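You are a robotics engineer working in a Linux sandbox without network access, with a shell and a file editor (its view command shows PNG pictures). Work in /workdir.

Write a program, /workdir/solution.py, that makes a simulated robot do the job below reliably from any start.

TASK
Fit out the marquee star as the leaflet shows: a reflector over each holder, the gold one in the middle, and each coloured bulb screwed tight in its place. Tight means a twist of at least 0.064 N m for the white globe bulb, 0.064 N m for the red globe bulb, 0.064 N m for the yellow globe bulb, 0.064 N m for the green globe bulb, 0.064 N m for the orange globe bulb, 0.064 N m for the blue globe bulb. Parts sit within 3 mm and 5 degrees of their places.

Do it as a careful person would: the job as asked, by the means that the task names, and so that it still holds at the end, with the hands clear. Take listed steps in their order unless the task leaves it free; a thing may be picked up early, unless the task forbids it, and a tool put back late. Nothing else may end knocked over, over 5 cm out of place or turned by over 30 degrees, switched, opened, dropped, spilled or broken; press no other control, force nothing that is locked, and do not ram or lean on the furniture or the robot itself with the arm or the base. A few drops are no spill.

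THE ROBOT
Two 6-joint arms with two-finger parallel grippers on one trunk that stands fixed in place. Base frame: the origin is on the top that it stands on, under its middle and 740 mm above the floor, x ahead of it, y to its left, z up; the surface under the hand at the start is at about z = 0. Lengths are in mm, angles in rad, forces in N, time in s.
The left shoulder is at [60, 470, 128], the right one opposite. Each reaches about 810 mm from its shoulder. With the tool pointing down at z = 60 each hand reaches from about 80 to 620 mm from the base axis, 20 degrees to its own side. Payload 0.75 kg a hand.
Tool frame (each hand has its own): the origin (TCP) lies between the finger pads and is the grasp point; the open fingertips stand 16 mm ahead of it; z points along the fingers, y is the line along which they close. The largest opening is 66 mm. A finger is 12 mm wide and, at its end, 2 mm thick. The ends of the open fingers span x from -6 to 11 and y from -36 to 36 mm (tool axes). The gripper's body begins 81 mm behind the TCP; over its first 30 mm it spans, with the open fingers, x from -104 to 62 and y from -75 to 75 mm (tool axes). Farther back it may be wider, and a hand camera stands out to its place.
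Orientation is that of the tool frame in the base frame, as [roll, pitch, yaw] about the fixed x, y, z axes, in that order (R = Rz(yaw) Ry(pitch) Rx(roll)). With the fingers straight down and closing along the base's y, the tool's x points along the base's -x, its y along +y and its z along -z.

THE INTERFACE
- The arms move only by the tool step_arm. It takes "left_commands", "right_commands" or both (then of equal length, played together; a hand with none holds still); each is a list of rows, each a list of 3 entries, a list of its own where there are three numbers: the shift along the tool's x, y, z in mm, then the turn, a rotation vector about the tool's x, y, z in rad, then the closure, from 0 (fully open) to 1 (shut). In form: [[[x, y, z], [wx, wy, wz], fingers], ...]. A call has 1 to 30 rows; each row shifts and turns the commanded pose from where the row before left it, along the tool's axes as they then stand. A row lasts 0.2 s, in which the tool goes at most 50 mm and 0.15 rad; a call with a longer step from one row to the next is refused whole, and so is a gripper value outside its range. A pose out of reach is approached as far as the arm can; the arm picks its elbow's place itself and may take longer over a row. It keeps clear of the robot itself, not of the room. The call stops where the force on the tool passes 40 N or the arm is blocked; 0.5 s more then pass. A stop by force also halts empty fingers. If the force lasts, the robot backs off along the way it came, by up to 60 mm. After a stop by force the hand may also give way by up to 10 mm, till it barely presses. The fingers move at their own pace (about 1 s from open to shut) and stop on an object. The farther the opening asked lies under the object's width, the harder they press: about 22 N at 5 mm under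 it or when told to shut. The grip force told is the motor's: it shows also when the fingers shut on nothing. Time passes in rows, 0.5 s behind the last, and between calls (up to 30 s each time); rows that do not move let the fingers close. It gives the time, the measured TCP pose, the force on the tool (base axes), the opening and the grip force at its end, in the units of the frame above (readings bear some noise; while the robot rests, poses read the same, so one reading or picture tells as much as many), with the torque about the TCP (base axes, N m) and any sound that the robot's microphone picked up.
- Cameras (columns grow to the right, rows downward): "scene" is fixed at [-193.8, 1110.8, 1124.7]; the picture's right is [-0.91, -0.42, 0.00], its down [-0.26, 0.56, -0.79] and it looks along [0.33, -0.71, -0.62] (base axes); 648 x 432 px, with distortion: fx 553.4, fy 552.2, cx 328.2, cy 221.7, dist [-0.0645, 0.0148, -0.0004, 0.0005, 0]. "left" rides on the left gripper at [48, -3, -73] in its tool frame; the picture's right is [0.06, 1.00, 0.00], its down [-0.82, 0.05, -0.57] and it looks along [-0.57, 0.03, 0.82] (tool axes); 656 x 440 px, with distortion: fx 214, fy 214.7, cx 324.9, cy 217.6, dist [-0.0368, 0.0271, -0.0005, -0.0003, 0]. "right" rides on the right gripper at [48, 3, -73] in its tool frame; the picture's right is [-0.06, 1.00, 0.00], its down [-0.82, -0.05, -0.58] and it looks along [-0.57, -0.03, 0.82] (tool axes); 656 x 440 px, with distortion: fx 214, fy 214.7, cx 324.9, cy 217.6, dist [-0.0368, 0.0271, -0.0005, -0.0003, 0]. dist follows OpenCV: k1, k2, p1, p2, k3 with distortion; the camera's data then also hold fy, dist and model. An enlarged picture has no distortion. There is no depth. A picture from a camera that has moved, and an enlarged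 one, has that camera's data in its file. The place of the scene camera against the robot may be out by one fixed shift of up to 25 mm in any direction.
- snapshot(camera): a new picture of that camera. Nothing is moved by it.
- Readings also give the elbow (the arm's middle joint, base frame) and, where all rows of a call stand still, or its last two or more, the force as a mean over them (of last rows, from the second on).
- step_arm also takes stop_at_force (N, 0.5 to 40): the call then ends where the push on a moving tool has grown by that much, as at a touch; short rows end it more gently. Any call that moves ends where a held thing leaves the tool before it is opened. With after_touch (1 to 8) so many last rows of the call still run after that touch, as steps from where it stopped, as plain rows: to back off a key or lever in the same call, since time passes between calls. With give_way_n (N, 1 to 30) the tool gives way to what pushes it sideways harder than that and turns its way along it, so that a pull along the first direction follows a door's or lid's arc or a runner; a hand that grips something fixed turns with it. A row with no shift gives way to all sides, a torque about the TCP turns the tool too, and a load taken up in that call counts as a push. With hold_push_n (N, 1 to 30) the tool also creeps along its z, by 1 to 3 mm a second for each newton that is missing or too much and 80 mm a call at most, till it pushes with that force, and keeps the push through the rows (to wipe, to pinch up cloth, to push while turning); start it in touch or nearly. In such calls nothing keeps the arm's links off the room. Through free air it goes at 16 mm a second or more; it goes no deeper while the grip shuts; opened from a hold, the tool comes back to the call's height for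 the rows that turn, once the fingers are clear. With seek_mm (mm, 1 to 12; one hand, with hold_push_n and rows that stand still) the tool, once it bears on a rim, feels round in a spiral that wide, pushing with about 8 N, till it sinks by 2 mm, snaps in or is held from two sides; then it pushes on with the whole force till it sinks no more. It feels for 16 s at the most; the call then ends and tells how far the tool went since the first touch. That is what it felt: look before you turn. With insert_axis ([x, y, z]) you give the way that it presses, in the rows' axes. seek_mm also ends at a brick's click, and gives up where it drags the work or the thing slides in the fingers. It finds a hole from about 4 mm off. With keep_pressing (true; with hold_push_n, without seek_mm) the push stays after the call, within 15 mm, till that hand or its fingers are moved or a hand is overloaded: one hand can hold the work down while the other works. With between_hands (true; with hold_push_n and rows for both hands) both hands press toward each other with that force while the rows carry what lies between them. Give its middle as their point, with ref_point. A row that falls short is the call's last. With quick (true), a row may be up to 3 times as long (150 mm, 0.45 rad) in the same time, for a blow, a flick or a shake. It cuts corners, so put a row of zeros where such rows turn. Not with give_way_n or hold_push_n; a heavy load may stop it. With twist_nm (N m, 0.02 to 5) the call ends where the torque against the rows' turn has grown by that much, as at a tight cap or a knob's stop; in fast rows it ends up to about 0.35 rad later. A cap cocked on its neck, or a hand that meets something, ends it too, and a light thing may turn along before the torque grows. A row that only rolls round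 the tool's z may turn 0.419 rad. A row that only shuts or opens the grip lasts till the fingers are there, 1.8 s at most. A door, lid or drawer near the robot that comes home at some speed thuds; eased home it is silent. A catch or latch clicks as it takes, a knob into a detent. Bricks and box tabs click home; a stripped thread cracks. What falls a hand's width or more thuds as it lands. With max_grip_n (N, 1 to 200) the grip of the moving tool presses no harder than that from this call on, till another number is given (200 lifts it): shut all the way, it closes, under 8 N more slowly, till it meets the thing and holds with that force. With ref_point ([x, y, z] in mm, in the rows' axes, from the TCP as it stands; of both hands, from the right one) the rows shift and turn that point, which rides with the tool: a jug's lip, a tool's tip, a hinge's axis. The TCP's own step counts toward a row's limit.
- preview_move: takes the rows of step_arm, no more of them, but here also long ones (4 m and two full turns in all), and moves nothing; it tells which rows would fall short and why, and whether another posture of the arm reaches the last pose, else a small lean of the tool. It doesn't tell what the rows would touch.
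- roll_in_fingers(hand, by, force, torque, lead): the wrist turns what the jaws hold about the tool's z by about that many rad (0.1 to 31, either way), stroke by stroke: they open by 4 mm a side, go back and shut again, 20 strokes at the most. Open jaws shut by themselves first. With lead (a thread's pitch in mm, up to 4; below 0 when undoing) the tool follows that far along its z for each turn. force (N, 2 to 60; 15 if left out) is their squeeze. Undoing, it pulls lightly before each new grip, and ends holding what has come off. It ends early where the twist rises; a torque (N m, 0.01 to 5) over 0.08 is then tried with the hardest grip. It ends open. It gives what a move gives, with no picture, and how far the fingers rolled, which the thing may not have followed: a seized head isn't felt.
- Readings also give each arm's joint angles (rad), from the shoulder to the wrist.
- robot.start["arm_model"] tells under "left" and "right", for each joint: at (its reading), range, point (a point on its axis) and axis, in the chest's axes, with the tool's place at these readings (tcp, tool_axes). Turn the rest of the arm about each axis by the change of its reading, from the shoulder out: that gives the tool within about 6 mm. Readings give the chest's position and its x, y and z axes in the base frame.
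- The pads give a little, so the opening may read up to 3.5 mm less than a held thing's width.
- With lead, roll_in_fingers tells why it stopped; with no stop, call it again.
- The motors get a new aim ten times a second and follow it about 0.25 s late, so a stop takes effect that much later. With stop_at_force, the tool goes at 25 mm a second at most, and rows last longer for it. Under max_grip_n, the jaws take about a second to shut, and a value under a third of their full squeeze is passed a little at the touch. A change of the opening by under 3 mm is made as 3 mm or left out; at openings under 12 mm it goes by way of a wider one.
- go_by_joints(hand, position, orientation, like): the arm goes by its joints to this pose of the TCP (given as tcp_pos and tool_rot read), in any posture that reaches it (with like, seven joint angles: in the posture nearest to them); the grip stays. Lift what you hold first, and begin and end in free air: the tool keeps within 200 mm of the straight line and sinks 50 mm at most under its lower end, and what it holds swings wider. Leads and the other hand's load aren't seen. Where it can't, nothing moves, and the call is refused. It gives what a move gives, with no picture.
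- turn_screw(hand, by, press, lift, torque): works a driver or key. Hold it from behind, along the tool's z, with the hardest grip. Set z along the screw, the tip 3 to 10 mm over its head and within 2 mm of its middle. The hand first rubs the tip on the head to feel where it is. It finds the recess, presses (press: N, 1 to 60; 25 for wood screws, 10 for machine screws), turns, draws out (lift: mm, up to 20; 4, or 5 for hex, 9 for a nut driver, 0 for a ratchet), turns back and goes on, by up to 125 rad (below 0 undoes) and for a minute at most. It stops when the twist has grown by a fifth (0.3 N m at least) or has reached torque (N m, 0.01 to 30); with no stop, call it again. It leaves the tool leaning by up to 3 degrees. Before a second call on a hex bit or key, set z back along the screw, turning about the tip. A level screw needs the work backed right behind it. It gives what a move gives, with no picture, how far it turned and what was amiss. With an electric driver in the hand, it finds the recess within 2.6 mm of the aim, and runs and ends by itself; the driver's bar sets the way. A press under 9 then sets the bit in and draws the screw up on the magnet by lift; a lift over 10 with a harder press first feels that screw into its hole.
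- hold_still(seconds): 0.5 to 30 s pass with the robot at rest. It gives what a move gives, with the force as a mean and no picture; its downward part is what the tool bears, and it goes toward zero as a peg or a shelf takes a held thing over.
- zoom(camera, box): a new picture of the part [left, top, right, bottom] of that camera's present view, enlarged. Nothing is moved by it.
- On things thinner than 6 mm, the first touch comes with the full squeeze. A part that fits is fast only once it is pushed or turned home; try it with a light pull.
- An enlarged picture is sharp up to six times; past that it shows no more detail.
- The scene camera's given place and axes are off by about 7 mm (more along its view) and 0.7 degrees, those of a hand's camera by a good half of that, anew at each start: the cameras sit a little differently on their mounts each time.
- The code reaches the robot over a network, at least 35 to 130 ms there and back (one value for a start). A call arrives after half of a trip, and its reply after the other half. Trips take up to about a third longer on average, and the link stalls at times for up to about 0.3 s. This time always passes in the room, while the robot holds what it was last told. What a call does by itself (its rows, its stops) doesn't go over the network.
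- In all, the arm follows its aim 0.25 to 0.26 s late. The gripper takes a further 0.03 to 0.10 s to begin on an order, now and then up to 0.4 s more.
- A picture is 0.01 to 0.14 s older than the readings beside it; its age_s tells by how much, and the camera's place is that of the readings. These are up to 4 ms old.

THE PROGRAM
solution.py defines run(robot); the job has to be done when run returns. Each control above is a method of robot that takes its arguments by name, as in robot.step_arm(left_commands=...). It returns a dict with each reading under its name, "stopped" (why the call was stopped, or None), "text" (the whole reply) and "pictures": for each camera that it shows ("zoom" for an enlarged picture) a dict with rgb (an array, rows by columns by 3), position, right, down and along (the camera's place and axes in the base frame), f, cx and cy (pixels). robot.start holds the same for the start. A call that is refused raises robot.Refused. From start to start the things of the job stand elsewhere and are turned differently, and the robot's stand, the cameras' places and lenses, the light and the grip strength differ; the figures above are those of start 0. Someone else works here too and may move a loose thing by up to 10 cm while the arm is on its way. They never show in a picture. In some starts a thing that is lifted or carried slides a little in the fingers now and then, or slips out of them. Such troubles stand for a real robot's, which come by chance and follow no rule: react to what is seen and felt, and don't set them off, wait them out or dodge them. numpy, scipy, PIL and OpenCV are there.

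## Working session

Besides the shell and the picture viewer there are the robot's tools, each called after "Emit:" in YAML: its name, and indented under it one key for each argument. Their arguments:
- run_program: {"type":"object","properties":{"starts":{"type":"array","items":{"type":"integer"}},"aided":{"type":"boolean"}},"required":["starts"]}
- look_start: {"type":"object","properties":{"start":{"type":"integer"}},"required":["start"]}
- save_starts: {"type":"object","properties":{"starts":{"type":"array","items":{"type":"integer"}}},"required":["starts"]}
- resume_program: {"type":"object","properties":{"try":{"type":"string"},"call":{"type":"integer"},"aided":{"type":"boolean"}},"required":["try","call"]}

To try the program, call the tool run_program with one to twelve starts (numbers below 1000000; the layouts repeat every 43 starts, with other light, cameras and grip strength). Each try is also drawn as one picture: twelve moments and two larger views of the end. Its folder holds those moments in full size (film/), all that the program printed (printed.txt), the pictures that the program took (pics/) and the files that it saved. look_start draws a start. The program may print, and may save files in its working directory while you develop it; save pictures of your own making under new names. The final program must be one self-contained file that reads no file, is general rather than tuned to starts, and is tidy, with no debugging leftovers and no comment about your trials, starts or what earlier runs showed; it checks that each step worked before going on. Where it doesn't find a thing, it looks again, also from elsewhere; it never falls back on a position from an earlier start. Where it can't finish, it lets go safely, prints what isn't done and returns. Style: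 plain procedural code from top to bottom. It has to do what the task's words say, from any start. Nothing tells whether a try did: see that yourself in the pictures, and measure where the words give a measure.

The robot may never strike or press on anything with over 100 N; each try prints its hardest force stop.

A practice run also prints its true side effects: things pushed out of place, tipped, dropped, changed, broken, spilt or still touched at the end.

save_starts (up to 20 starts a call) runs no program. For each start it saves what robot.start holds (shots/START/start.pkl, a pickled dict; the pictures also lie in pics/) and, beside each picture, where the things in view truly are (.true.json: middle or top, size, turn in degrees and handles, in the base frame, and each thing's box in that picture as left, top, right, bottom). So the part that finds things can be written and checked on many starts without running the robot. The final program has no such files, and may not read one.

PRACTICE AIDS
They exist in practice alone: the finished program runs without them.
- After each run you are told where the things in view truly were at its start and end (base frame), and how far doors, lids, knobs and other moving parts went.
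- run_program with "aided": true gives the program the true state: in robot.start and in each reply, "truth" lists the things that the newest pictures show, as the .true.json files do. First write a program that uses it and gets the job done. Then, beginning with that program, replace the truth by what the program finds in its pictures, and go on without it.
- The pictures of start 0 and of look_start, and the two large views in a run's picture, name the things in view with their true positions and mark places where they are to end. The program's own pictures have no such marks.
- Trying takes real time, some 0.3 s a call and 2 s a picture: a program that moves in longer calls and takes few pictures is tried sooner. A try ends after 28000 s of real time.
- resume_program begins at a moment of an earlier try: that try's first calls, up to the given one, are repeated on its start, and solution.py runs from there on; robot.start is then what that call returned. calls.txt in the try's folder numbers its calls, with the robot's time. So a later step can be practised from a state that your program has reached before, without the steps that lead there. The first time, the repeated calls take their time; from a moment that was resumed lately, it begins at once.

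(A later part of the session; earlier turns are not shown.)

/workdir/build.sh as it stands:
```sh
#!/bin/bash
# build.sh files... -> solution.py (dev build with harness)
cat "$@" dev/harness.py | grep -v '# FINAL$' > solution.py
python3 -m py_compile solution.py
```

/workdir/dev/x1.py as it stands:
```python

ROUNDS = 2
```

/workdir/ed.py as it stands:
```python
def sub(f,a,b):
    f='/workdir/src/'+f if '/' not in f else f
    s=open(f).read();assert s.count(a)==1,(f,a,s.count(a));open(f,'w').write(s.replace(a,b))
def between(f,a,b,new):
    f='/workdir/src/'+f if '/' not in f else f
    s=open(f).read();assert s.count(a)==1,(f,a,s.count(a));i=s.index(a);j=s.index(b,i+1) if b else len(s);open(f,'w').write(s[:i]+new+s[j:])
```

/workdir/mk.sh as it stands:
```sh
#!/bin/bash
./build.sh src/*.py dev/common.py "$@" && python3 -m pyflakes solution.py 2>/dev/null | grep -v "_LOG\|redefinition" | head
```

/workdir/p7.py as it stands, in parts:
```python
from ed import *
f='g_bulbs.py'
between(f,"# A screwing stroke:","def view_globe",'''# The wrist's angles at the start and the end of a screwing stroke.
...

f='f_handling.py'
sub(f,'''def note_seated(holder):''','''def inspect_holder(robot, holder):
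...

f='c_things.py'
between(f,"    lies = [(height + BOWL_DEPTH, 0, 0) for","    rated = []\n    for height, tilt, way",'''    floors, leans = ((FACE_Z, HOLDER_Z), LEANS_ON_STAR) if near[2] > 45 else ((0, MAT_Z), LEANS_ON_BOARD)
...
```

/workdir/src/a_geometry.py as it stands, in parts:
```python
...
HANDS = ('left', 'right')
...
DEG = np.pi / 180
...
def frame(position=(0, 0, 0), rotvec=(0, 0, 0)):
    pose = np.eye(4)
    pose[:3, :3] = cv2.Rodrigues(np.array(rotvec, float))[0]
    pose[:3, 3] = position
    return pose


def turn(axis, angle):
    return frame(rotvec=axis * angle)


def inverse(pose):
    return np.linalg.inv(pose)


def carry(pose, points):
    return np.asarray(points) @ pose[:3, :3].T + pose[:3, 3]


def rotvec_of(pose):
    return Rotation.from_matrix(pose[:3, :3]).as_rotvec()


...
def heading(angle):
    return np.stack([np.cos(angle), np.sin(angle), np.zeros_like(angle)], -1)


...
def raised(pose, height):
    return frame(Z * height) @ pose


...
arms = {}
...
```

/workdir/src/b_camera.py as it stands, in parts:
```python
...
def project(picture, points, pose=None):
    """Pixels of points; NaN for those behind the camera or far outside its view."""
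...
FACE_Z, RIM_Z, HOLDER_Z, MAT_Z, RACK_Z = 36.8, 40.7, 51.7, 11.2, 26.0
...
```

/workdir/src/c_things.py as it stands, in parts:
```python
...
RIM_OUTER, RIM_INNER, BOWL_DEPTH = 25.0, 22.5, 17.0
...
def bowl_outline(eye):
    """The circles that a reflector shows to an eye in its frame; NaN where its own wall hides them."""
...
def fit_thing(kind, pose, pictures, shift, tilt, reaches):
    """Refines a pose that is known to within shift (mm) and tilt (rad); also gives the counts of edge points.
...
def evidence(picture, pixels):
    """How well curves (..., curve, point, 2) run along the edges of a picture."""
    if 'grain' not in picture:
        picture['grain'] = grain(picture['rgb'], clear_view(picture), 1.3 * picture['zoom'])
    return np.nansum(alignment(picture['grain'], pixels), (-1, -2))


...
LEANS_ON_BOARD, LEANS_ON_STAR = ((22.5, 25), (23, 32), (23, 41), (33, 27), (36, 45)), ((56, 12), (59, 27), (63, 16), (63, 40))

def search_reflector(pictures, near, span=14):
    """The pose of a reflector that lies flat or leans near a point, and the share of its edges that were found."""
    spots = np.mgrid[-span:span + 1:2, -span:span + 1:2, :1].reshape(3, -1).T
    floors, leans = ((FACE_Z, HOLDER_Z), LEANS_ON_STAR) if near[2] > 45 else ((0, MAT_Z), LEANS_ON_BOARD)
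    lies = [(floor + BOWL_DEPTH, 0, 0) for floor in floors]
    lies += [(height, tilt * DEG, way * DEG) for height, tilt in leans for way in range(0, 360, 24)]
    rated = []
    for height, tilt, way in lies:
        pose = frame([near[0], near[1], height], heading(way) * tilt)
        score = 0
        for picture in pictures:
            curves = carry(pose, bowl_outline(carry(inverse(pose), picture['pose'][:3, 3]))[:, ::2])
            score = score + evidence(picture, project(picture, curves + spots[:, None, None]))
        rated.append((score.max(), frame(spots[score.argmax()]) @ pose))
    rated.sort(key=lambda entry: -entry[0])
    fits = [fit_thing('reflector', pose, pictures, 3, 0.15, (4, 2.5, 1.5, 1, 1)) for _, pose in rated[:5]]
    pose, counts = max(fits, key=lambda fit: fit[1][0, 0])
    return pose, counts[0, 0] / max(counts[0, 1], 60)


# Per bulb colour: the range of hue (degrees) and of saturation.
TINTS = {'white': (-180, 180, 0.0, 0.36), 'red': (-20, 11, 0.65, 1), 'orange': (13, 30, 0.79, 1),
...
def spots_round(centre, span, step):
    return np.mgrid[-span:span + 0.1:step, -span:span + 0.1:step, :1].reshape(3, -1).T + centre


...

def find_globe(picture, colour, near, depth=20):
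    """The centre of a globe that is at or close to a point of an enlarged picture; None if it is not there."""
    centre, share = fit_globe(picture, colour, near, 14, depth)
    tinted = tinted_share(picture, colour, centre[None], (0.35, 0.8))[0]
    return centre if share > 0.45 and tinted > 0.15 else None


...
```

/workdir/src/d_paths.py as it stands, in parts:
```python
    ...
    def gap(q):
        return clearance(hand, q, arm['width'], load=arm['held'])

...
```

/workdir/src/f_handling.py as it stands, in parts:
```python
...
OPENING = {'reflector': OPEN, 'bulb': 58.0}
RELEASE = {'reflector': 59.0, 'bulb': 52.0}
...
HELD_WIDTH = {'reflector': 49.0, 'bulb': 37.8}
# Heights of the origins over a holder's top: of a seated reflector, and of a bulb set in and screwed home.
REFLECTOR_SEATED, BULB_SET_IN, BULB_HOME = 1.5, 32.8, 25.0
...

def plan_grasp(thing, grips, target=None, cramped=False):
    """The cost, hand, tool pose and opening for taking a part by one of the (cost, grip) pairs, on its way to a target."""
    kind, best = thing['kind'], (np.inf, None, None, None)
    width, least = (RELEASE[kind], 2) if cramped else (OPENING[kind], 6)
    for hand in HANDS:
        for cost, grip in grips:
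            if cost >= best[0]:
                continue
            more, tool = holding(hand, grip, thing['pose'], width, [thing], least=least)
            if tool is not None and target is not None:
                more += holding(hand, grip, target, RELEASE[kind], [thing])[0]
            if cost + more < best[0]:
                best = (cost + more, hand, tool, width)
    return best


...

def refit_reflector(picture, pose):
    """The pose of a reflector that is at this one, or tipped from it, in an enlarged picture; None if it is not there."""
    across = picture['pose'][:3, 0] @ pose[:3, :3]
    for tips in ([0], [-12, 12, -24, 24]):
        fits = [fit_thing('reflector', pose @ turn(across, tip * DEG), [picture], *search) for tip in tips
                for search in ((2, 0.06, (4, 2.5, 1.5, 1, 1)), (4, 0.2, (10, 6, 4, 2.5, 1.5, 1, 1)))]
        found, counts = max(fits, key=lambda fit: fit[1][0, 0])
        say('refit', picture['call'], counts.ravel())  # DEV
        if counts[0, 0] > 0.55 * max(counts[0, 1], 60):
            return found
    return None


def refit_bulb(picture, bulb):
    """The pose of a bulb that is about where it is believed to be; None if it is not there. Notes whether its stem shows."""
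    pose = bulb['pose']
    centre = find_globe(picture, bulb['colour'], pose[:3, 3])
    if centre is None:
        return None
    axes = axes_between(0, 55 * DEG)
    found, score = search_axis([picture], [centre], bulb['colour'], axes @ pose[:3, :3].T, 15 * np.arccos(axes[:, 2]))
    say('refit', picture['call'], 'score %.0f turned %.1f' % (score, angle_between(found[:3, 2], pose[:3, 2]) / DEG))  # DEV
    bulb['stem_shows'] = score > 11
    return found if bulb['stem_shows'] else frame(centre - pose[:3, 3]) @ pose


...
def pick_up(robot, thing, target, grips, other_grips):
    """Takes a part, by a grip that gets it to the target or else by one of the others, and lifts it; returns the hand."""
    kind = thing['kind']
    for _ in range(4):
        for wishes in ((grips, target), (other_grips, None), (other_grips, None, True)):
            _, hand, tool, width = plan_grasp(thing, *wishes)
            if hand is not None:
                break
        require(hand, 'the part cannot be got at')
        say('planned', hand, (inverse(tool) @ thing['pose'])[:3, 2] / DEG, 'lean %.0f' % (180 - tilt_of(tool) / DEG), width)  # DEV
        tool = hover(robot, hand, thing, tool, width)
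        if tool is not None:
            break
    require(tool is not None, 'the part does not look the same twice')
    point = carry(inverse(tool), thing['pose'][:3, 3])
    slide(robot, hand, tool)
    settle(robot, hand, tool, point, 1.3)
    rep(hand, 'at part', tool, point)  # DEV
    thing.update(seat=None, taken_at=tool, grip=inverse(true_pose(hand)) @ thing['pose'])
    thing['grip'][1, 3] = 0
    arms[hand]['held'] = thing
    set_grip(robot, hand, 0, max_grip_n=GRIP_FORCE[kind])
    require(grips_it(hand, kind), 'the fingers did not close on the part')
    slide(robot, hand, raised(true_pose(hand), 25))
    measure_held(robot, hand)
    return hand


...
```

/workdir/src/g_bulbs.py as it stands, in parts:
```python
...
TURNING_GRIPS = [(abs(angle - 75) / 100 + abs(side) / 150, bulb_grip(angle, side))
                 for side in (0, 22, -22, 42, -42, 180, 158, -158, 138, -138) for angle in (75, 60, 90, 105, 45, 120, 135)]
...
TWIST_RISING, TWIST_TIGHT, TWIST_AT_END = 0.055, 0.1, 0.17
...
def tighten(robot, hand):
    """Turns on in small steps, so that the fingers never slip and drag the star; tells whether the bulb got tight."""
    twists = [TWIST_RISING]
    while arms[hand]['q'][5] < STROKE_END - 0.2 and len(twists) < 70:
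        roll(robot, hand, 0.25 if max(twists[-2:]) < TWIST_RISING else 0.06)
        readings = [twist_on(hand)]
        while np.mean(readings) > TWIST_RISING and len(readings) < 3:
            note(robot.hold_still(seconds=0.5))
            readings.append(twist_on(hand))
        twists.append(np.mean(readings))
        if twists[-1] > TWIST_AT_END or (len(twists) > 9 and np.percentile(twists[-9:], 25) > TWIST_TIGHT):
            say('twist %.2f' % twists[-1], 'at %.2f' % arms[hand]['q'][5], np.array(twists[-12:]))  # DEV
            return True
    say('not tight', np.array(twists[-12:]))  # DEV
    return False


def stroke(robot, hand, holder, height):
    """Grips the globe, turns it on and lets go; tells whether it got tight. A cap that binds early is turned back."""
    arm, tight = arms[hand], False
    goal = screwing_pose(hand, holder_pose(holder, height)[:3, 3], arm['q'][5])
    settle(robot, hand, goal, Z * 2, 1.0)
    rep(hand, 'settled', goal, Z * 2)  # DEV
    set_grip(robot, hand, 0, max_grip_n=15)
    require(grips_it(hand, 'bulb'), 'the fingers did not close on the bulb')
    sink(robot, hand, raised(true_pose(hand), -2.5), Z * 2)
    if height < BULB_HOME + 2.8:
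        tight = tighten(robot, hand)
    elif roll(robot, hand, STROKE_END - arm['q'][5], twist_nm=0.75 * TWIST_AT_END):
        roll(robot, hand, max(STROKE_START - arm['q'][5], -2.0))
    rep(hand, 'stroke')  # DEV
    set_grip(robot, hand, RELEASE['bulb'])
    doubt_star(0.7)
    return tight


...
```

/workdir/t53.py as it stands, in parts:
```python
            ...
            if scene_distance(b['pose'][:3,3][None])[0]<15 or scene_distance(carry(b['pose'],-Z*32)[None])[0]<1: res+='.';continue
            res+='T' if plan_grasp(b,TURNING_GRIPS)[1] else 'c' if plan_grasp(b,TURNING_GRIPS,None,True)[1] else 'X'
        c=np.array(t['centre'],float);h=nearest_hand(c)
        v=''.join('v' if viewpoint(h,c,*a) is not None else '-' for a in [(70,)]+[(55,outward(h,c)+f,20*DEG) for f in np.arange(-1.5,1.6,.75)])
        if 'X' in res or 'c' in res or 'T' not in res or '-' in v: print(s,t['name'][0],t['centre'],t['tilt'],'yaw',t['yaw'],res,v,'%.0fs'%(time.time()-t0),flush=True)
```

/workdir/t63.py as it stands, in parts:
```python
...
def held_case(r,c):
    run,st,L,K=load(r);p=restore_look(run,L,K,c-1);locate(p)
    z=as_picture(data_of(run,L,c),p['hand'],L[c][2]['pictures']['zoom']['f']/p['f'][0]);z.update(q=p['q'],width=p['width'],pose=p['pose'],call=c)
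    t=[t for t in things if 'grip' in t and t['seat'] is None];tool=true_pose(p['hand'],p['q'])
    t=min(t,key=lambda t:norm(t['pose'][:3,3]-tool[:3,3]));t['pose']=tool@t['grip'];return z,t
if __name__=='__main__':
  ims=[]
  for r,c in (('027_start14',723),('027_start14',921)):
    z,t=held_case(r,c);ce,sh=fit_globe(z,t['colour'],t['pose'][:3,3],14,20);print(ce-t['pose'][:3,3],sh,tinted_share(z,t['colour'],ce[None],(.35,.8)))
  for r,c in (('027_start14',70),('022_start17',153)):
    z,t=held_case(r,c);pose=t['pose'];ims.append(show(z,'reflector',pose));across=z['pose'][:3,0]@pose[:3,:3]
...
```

View /workdir/pics/m.png

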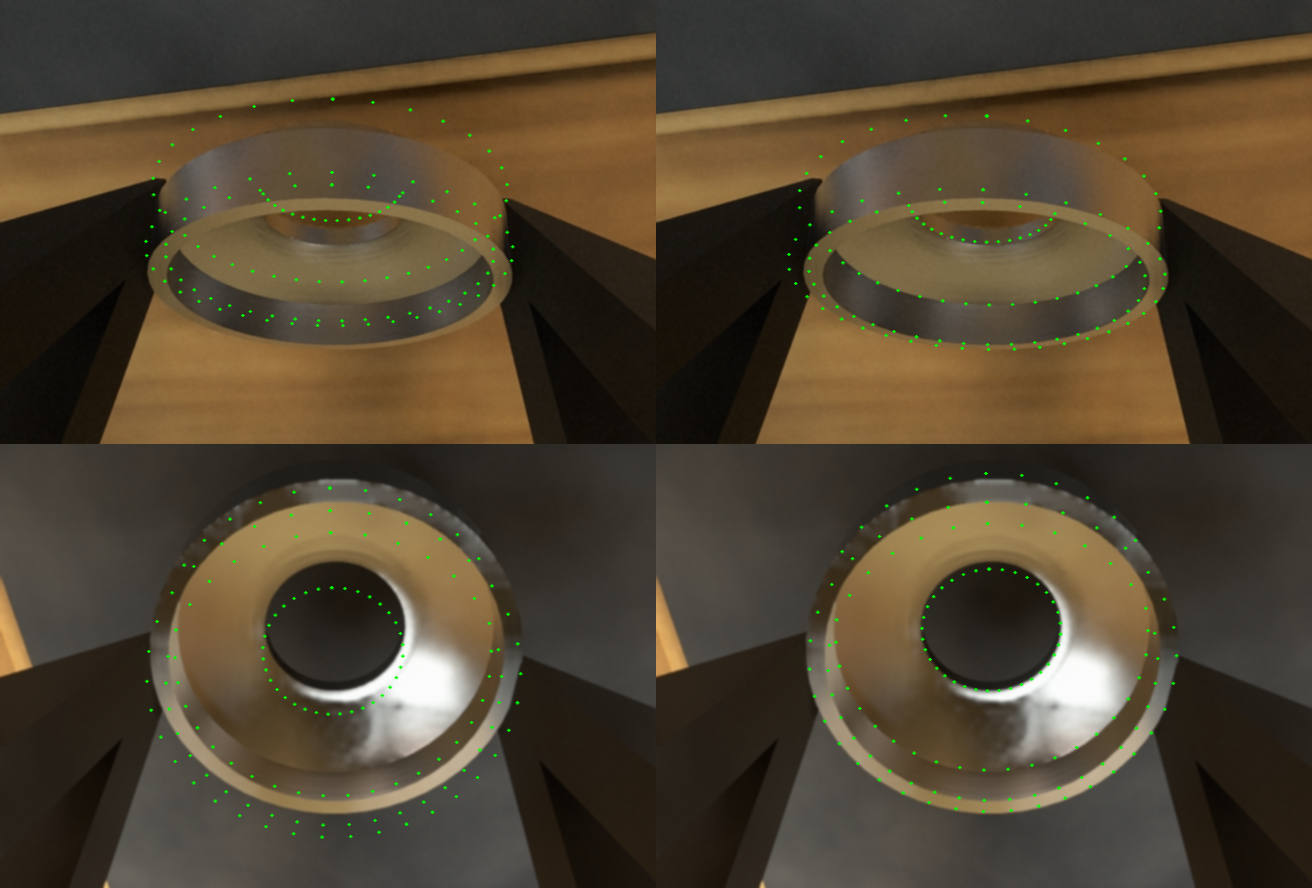

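```bash
cd /workdir && python3 - <<'E'
from ed import *
between('f_handling.py','def refit_reflector','def refit_bulb','''def refit_reflector(picture, pose):
    """The pose of a reflector that is at this one, or shifted and tipped from it, in an enlarged picture; None if it is not there."""
    fits = [fit_thing('reflector', pose, [picture], *search)
            for search in ((2, 0.06, (4, 2.5, 1.5, 1, 1)), (4, 0.2, (10, 6, 4, 2.5, 1.5, 1, 1)))]
    if all(counts[0, 0] < 0.8 * counts[0, 1] for _, counts in fits):
        camera = picture['pose'][:3, :3]
        shifts = np.mgrid[-3:4, -7:8, -6:7:3].reshape(3, -1).T @ camera.T
        tipped = [pose @ turn(camera[:, 0] @ pose[:3, :3], tip * DEG) for tip in range(-28, 29, 4)]
        fits += [fit_thing('reflector', start, [picture], 3, 0.15, (4, 2.5, 1.5, 1, 1))
                 for start in likely_reflectors([picture], tipped, shifts)]
    found, counts = max(fits, key=lambda fit: fit[1][0, 0])
    say('refit', picture['call'], counts.ravel(), len(fits))  # DEV
    return found if counts[0, 0] > 0.55 * max(counts[0, 1], 60) else None


''')
between('c_things.py','def search_reflector','# Per bulb colour','''def likely_reflectors(pictures, poses, shifts):
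    """Of these poses of a reflector, each with the best of these shifts, the five that suit the pictures' edges best."""
    rated = []
    for pose in poses:
        score = 0
        for picture in pictures:
            curves = carry(pose, bowl_outline(carry(inverse(pose), picture['pose'][:3, 3]))[:, ::2])
            score = score + evidence(picture, project(picture, curves + shifts[:, None, None]))
        rated.append((score.max(), frame(shifts[score.argmax()]) @ pose))
    return [pose for _, pose in sorted(rated, key=lambda entry: -entry[0])[:5]]


def search_reflector(pictures, near, span=14):
    """The pose of a reflector that lies flat or leans near a point, and the share of its edges that were found."""
    floors, leans = ((FACE_Z, HOLDER_Z), LEANS_ON_STAR) if near[2] > 45 else ((0, MAT_Z), LEANS_ON_BOARD)
    lies = [(floor + BOWL_DEPTH, 0, 0) for floor in floors]
    lies += [(height, tilt * DEG, way * DEG) for height, tilt in leans for way in range(0, 360, 24)]
    poses = [frame([near[0], near[1], height], heading(way) * tilt) for height, tilt, way in lies]
    fits = [fit_thing('reflector', pose, pictures, 3, 0.15, (4, 2.5, 1.5, 1, 1))
            for pose in likely_reflectors(pictures, poses, spots_round(np.zeros(3), span, 2))]
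    pose, counts = max(fits, key=lambda fit: fit[1][0, 0])
    return pose, counts[0, 0] / max(counts[0, 1], 60)


''')
sub('c_things.py',"""def find_globe(picture, colour, near, depth=20):""","""def find_globe(picture, colour, near, depth=20, least_tint=0.15):""")
sub('c_things.py',"tinted > 0.15 else","tinted >= least_tint else")
sub('f_handling.py',"""    centre = find_globe(picture, bulb['colour'], pose[:3, 3])
""","""    centre = find_globe(picture, bulb['colour'], pose[:3, 3], least_tint=0 if arms[picture['hand']]['held'] is bulb else 0.15)
""")
between('f_handling.py','def plan_grasp','    for hand in HANDS:','''def plan_grasp(thing, grips, target=None, cramped=None):
    """The cost, hand, tool pose and opening for taking a part by one of the (cost, grip) pairs, on its way to a target.

    In a cramped place the fingers open less, may take it by their very tips, and make do with that gap."""
    kind, best = thing['kind'], (np.inf, None, None, None)
    width, least = OPENING[kind], 6
    if cramped:
        width, least, grips = RELEASE[kind], cramped, grips + [(cost + 1, raised(grip, SHALLOWER[kind])) for cost, grip in grips]
''')
sub('f_handling.py',"(other_grips, None, True)","(other_grips, None, 6), (other_grips, None, 3)")
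sub('f_handling.py',"""# Heights of the origins over""","""# How much farther toward the fingertips a part may sit where there is no room for a deep grip.
SHALLOWER = {'reflector': 3.5, 'bulb': 5.5}
# Heights of the origins over""")
sub('g_bulbs.py',"else 0.06)","else 0.04)")
sub('g_bulbs.py',"(len(twists) > 9 and np.percentile(twists[-9:], 25) > TWIST_TIGHT)","(len(twists) > 13 and np.percentile(twists[-13:], 25) > TWIST_TIGHT)")
sub('g_bulbs.py',"len(twists) < 70","len(twists) < 90")
sub('g_bulbs.py',"max_grip_n=15","max_grip_n=14")
s=open('t53.py').read().replace("'c' if plan_grasp(b,TURNING_GRIPS,None,True)[1] else 'X'","'c' if plan_grasp(b,TURNING_GRIPS,None,6)[1] else 'd' if plan_grasp(b,TURNING_GRIPS,None,3)[1] else 'X'").replace("'c' in res","'c' in res or 'd' in res");open('t53.py','w').write(s)
E
cat > t64.py <<'E'
import time
s=open('t63.py').read();exec(s[:s.index("if __name__")])
def say(*a): print(*a)
ims=[]
for r,c in (('027_start14',70),('022_start17',153)):
    z,t=held_case(r,c);t0=time.time();f=refit_reflector(z,t['pose']);m=inverse(t['pose'])@f;print(m[:3,3],rotvec_of(m)/DEG,time.time()-t0)
E
python3 t64.py; (timeout 500 python3 t53.py 6 14 > o1.txt &  timeout 500 python3 t53.py 16 27 > o2.txt; wait); cat o1.txt o2.txt
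```

```text
refit 70 [81 97] 7
[ 1.61 -0.22  3.03] [-0.14 -1.99  0.  ] 0.1894528865814209
refit 153 [111 124] 7
[ 0.48  2.84 -2.36] [0.15 0.2  0.  ] 0.20598697662353516
6 g [482.0, -155.0, 31.0] 101 yaw -132.0 TTTcTTTTTcTT vvvvvv 12s
6 b [207.0, -461.0, 20.0] 90 yaw 140.0 TTTcTTTTTTcT vvvvvv 13s
14 g [534.0, -212.0, 31.0] 103 yaw 57.0 TTccTTTTTccT vvvvvv 15s
16 r [395.0, -225.0, 30.0] 90 yaw 94.0 cTTTTTcT...T vvvvvv 11s
16 b [199.0, -452.0, 20.0] 90 yaw -137.0 TTTcTTTTTTTT vvvvvv 11s
27 r [358.0, -222.0, 30.0] 90 yaw 94.0 cTTTTTcTTTTT vvvvvv 13s
```

```bash
cd /workdir && rm -rf src_027 && cp -r src src_027 && ./mk.sh dev/x1.py; df -h /workdir | tail -1; du -sh runs
```

```text
/dev/vda        252G  5.6G   76G   7% /
3.6G	runs
```

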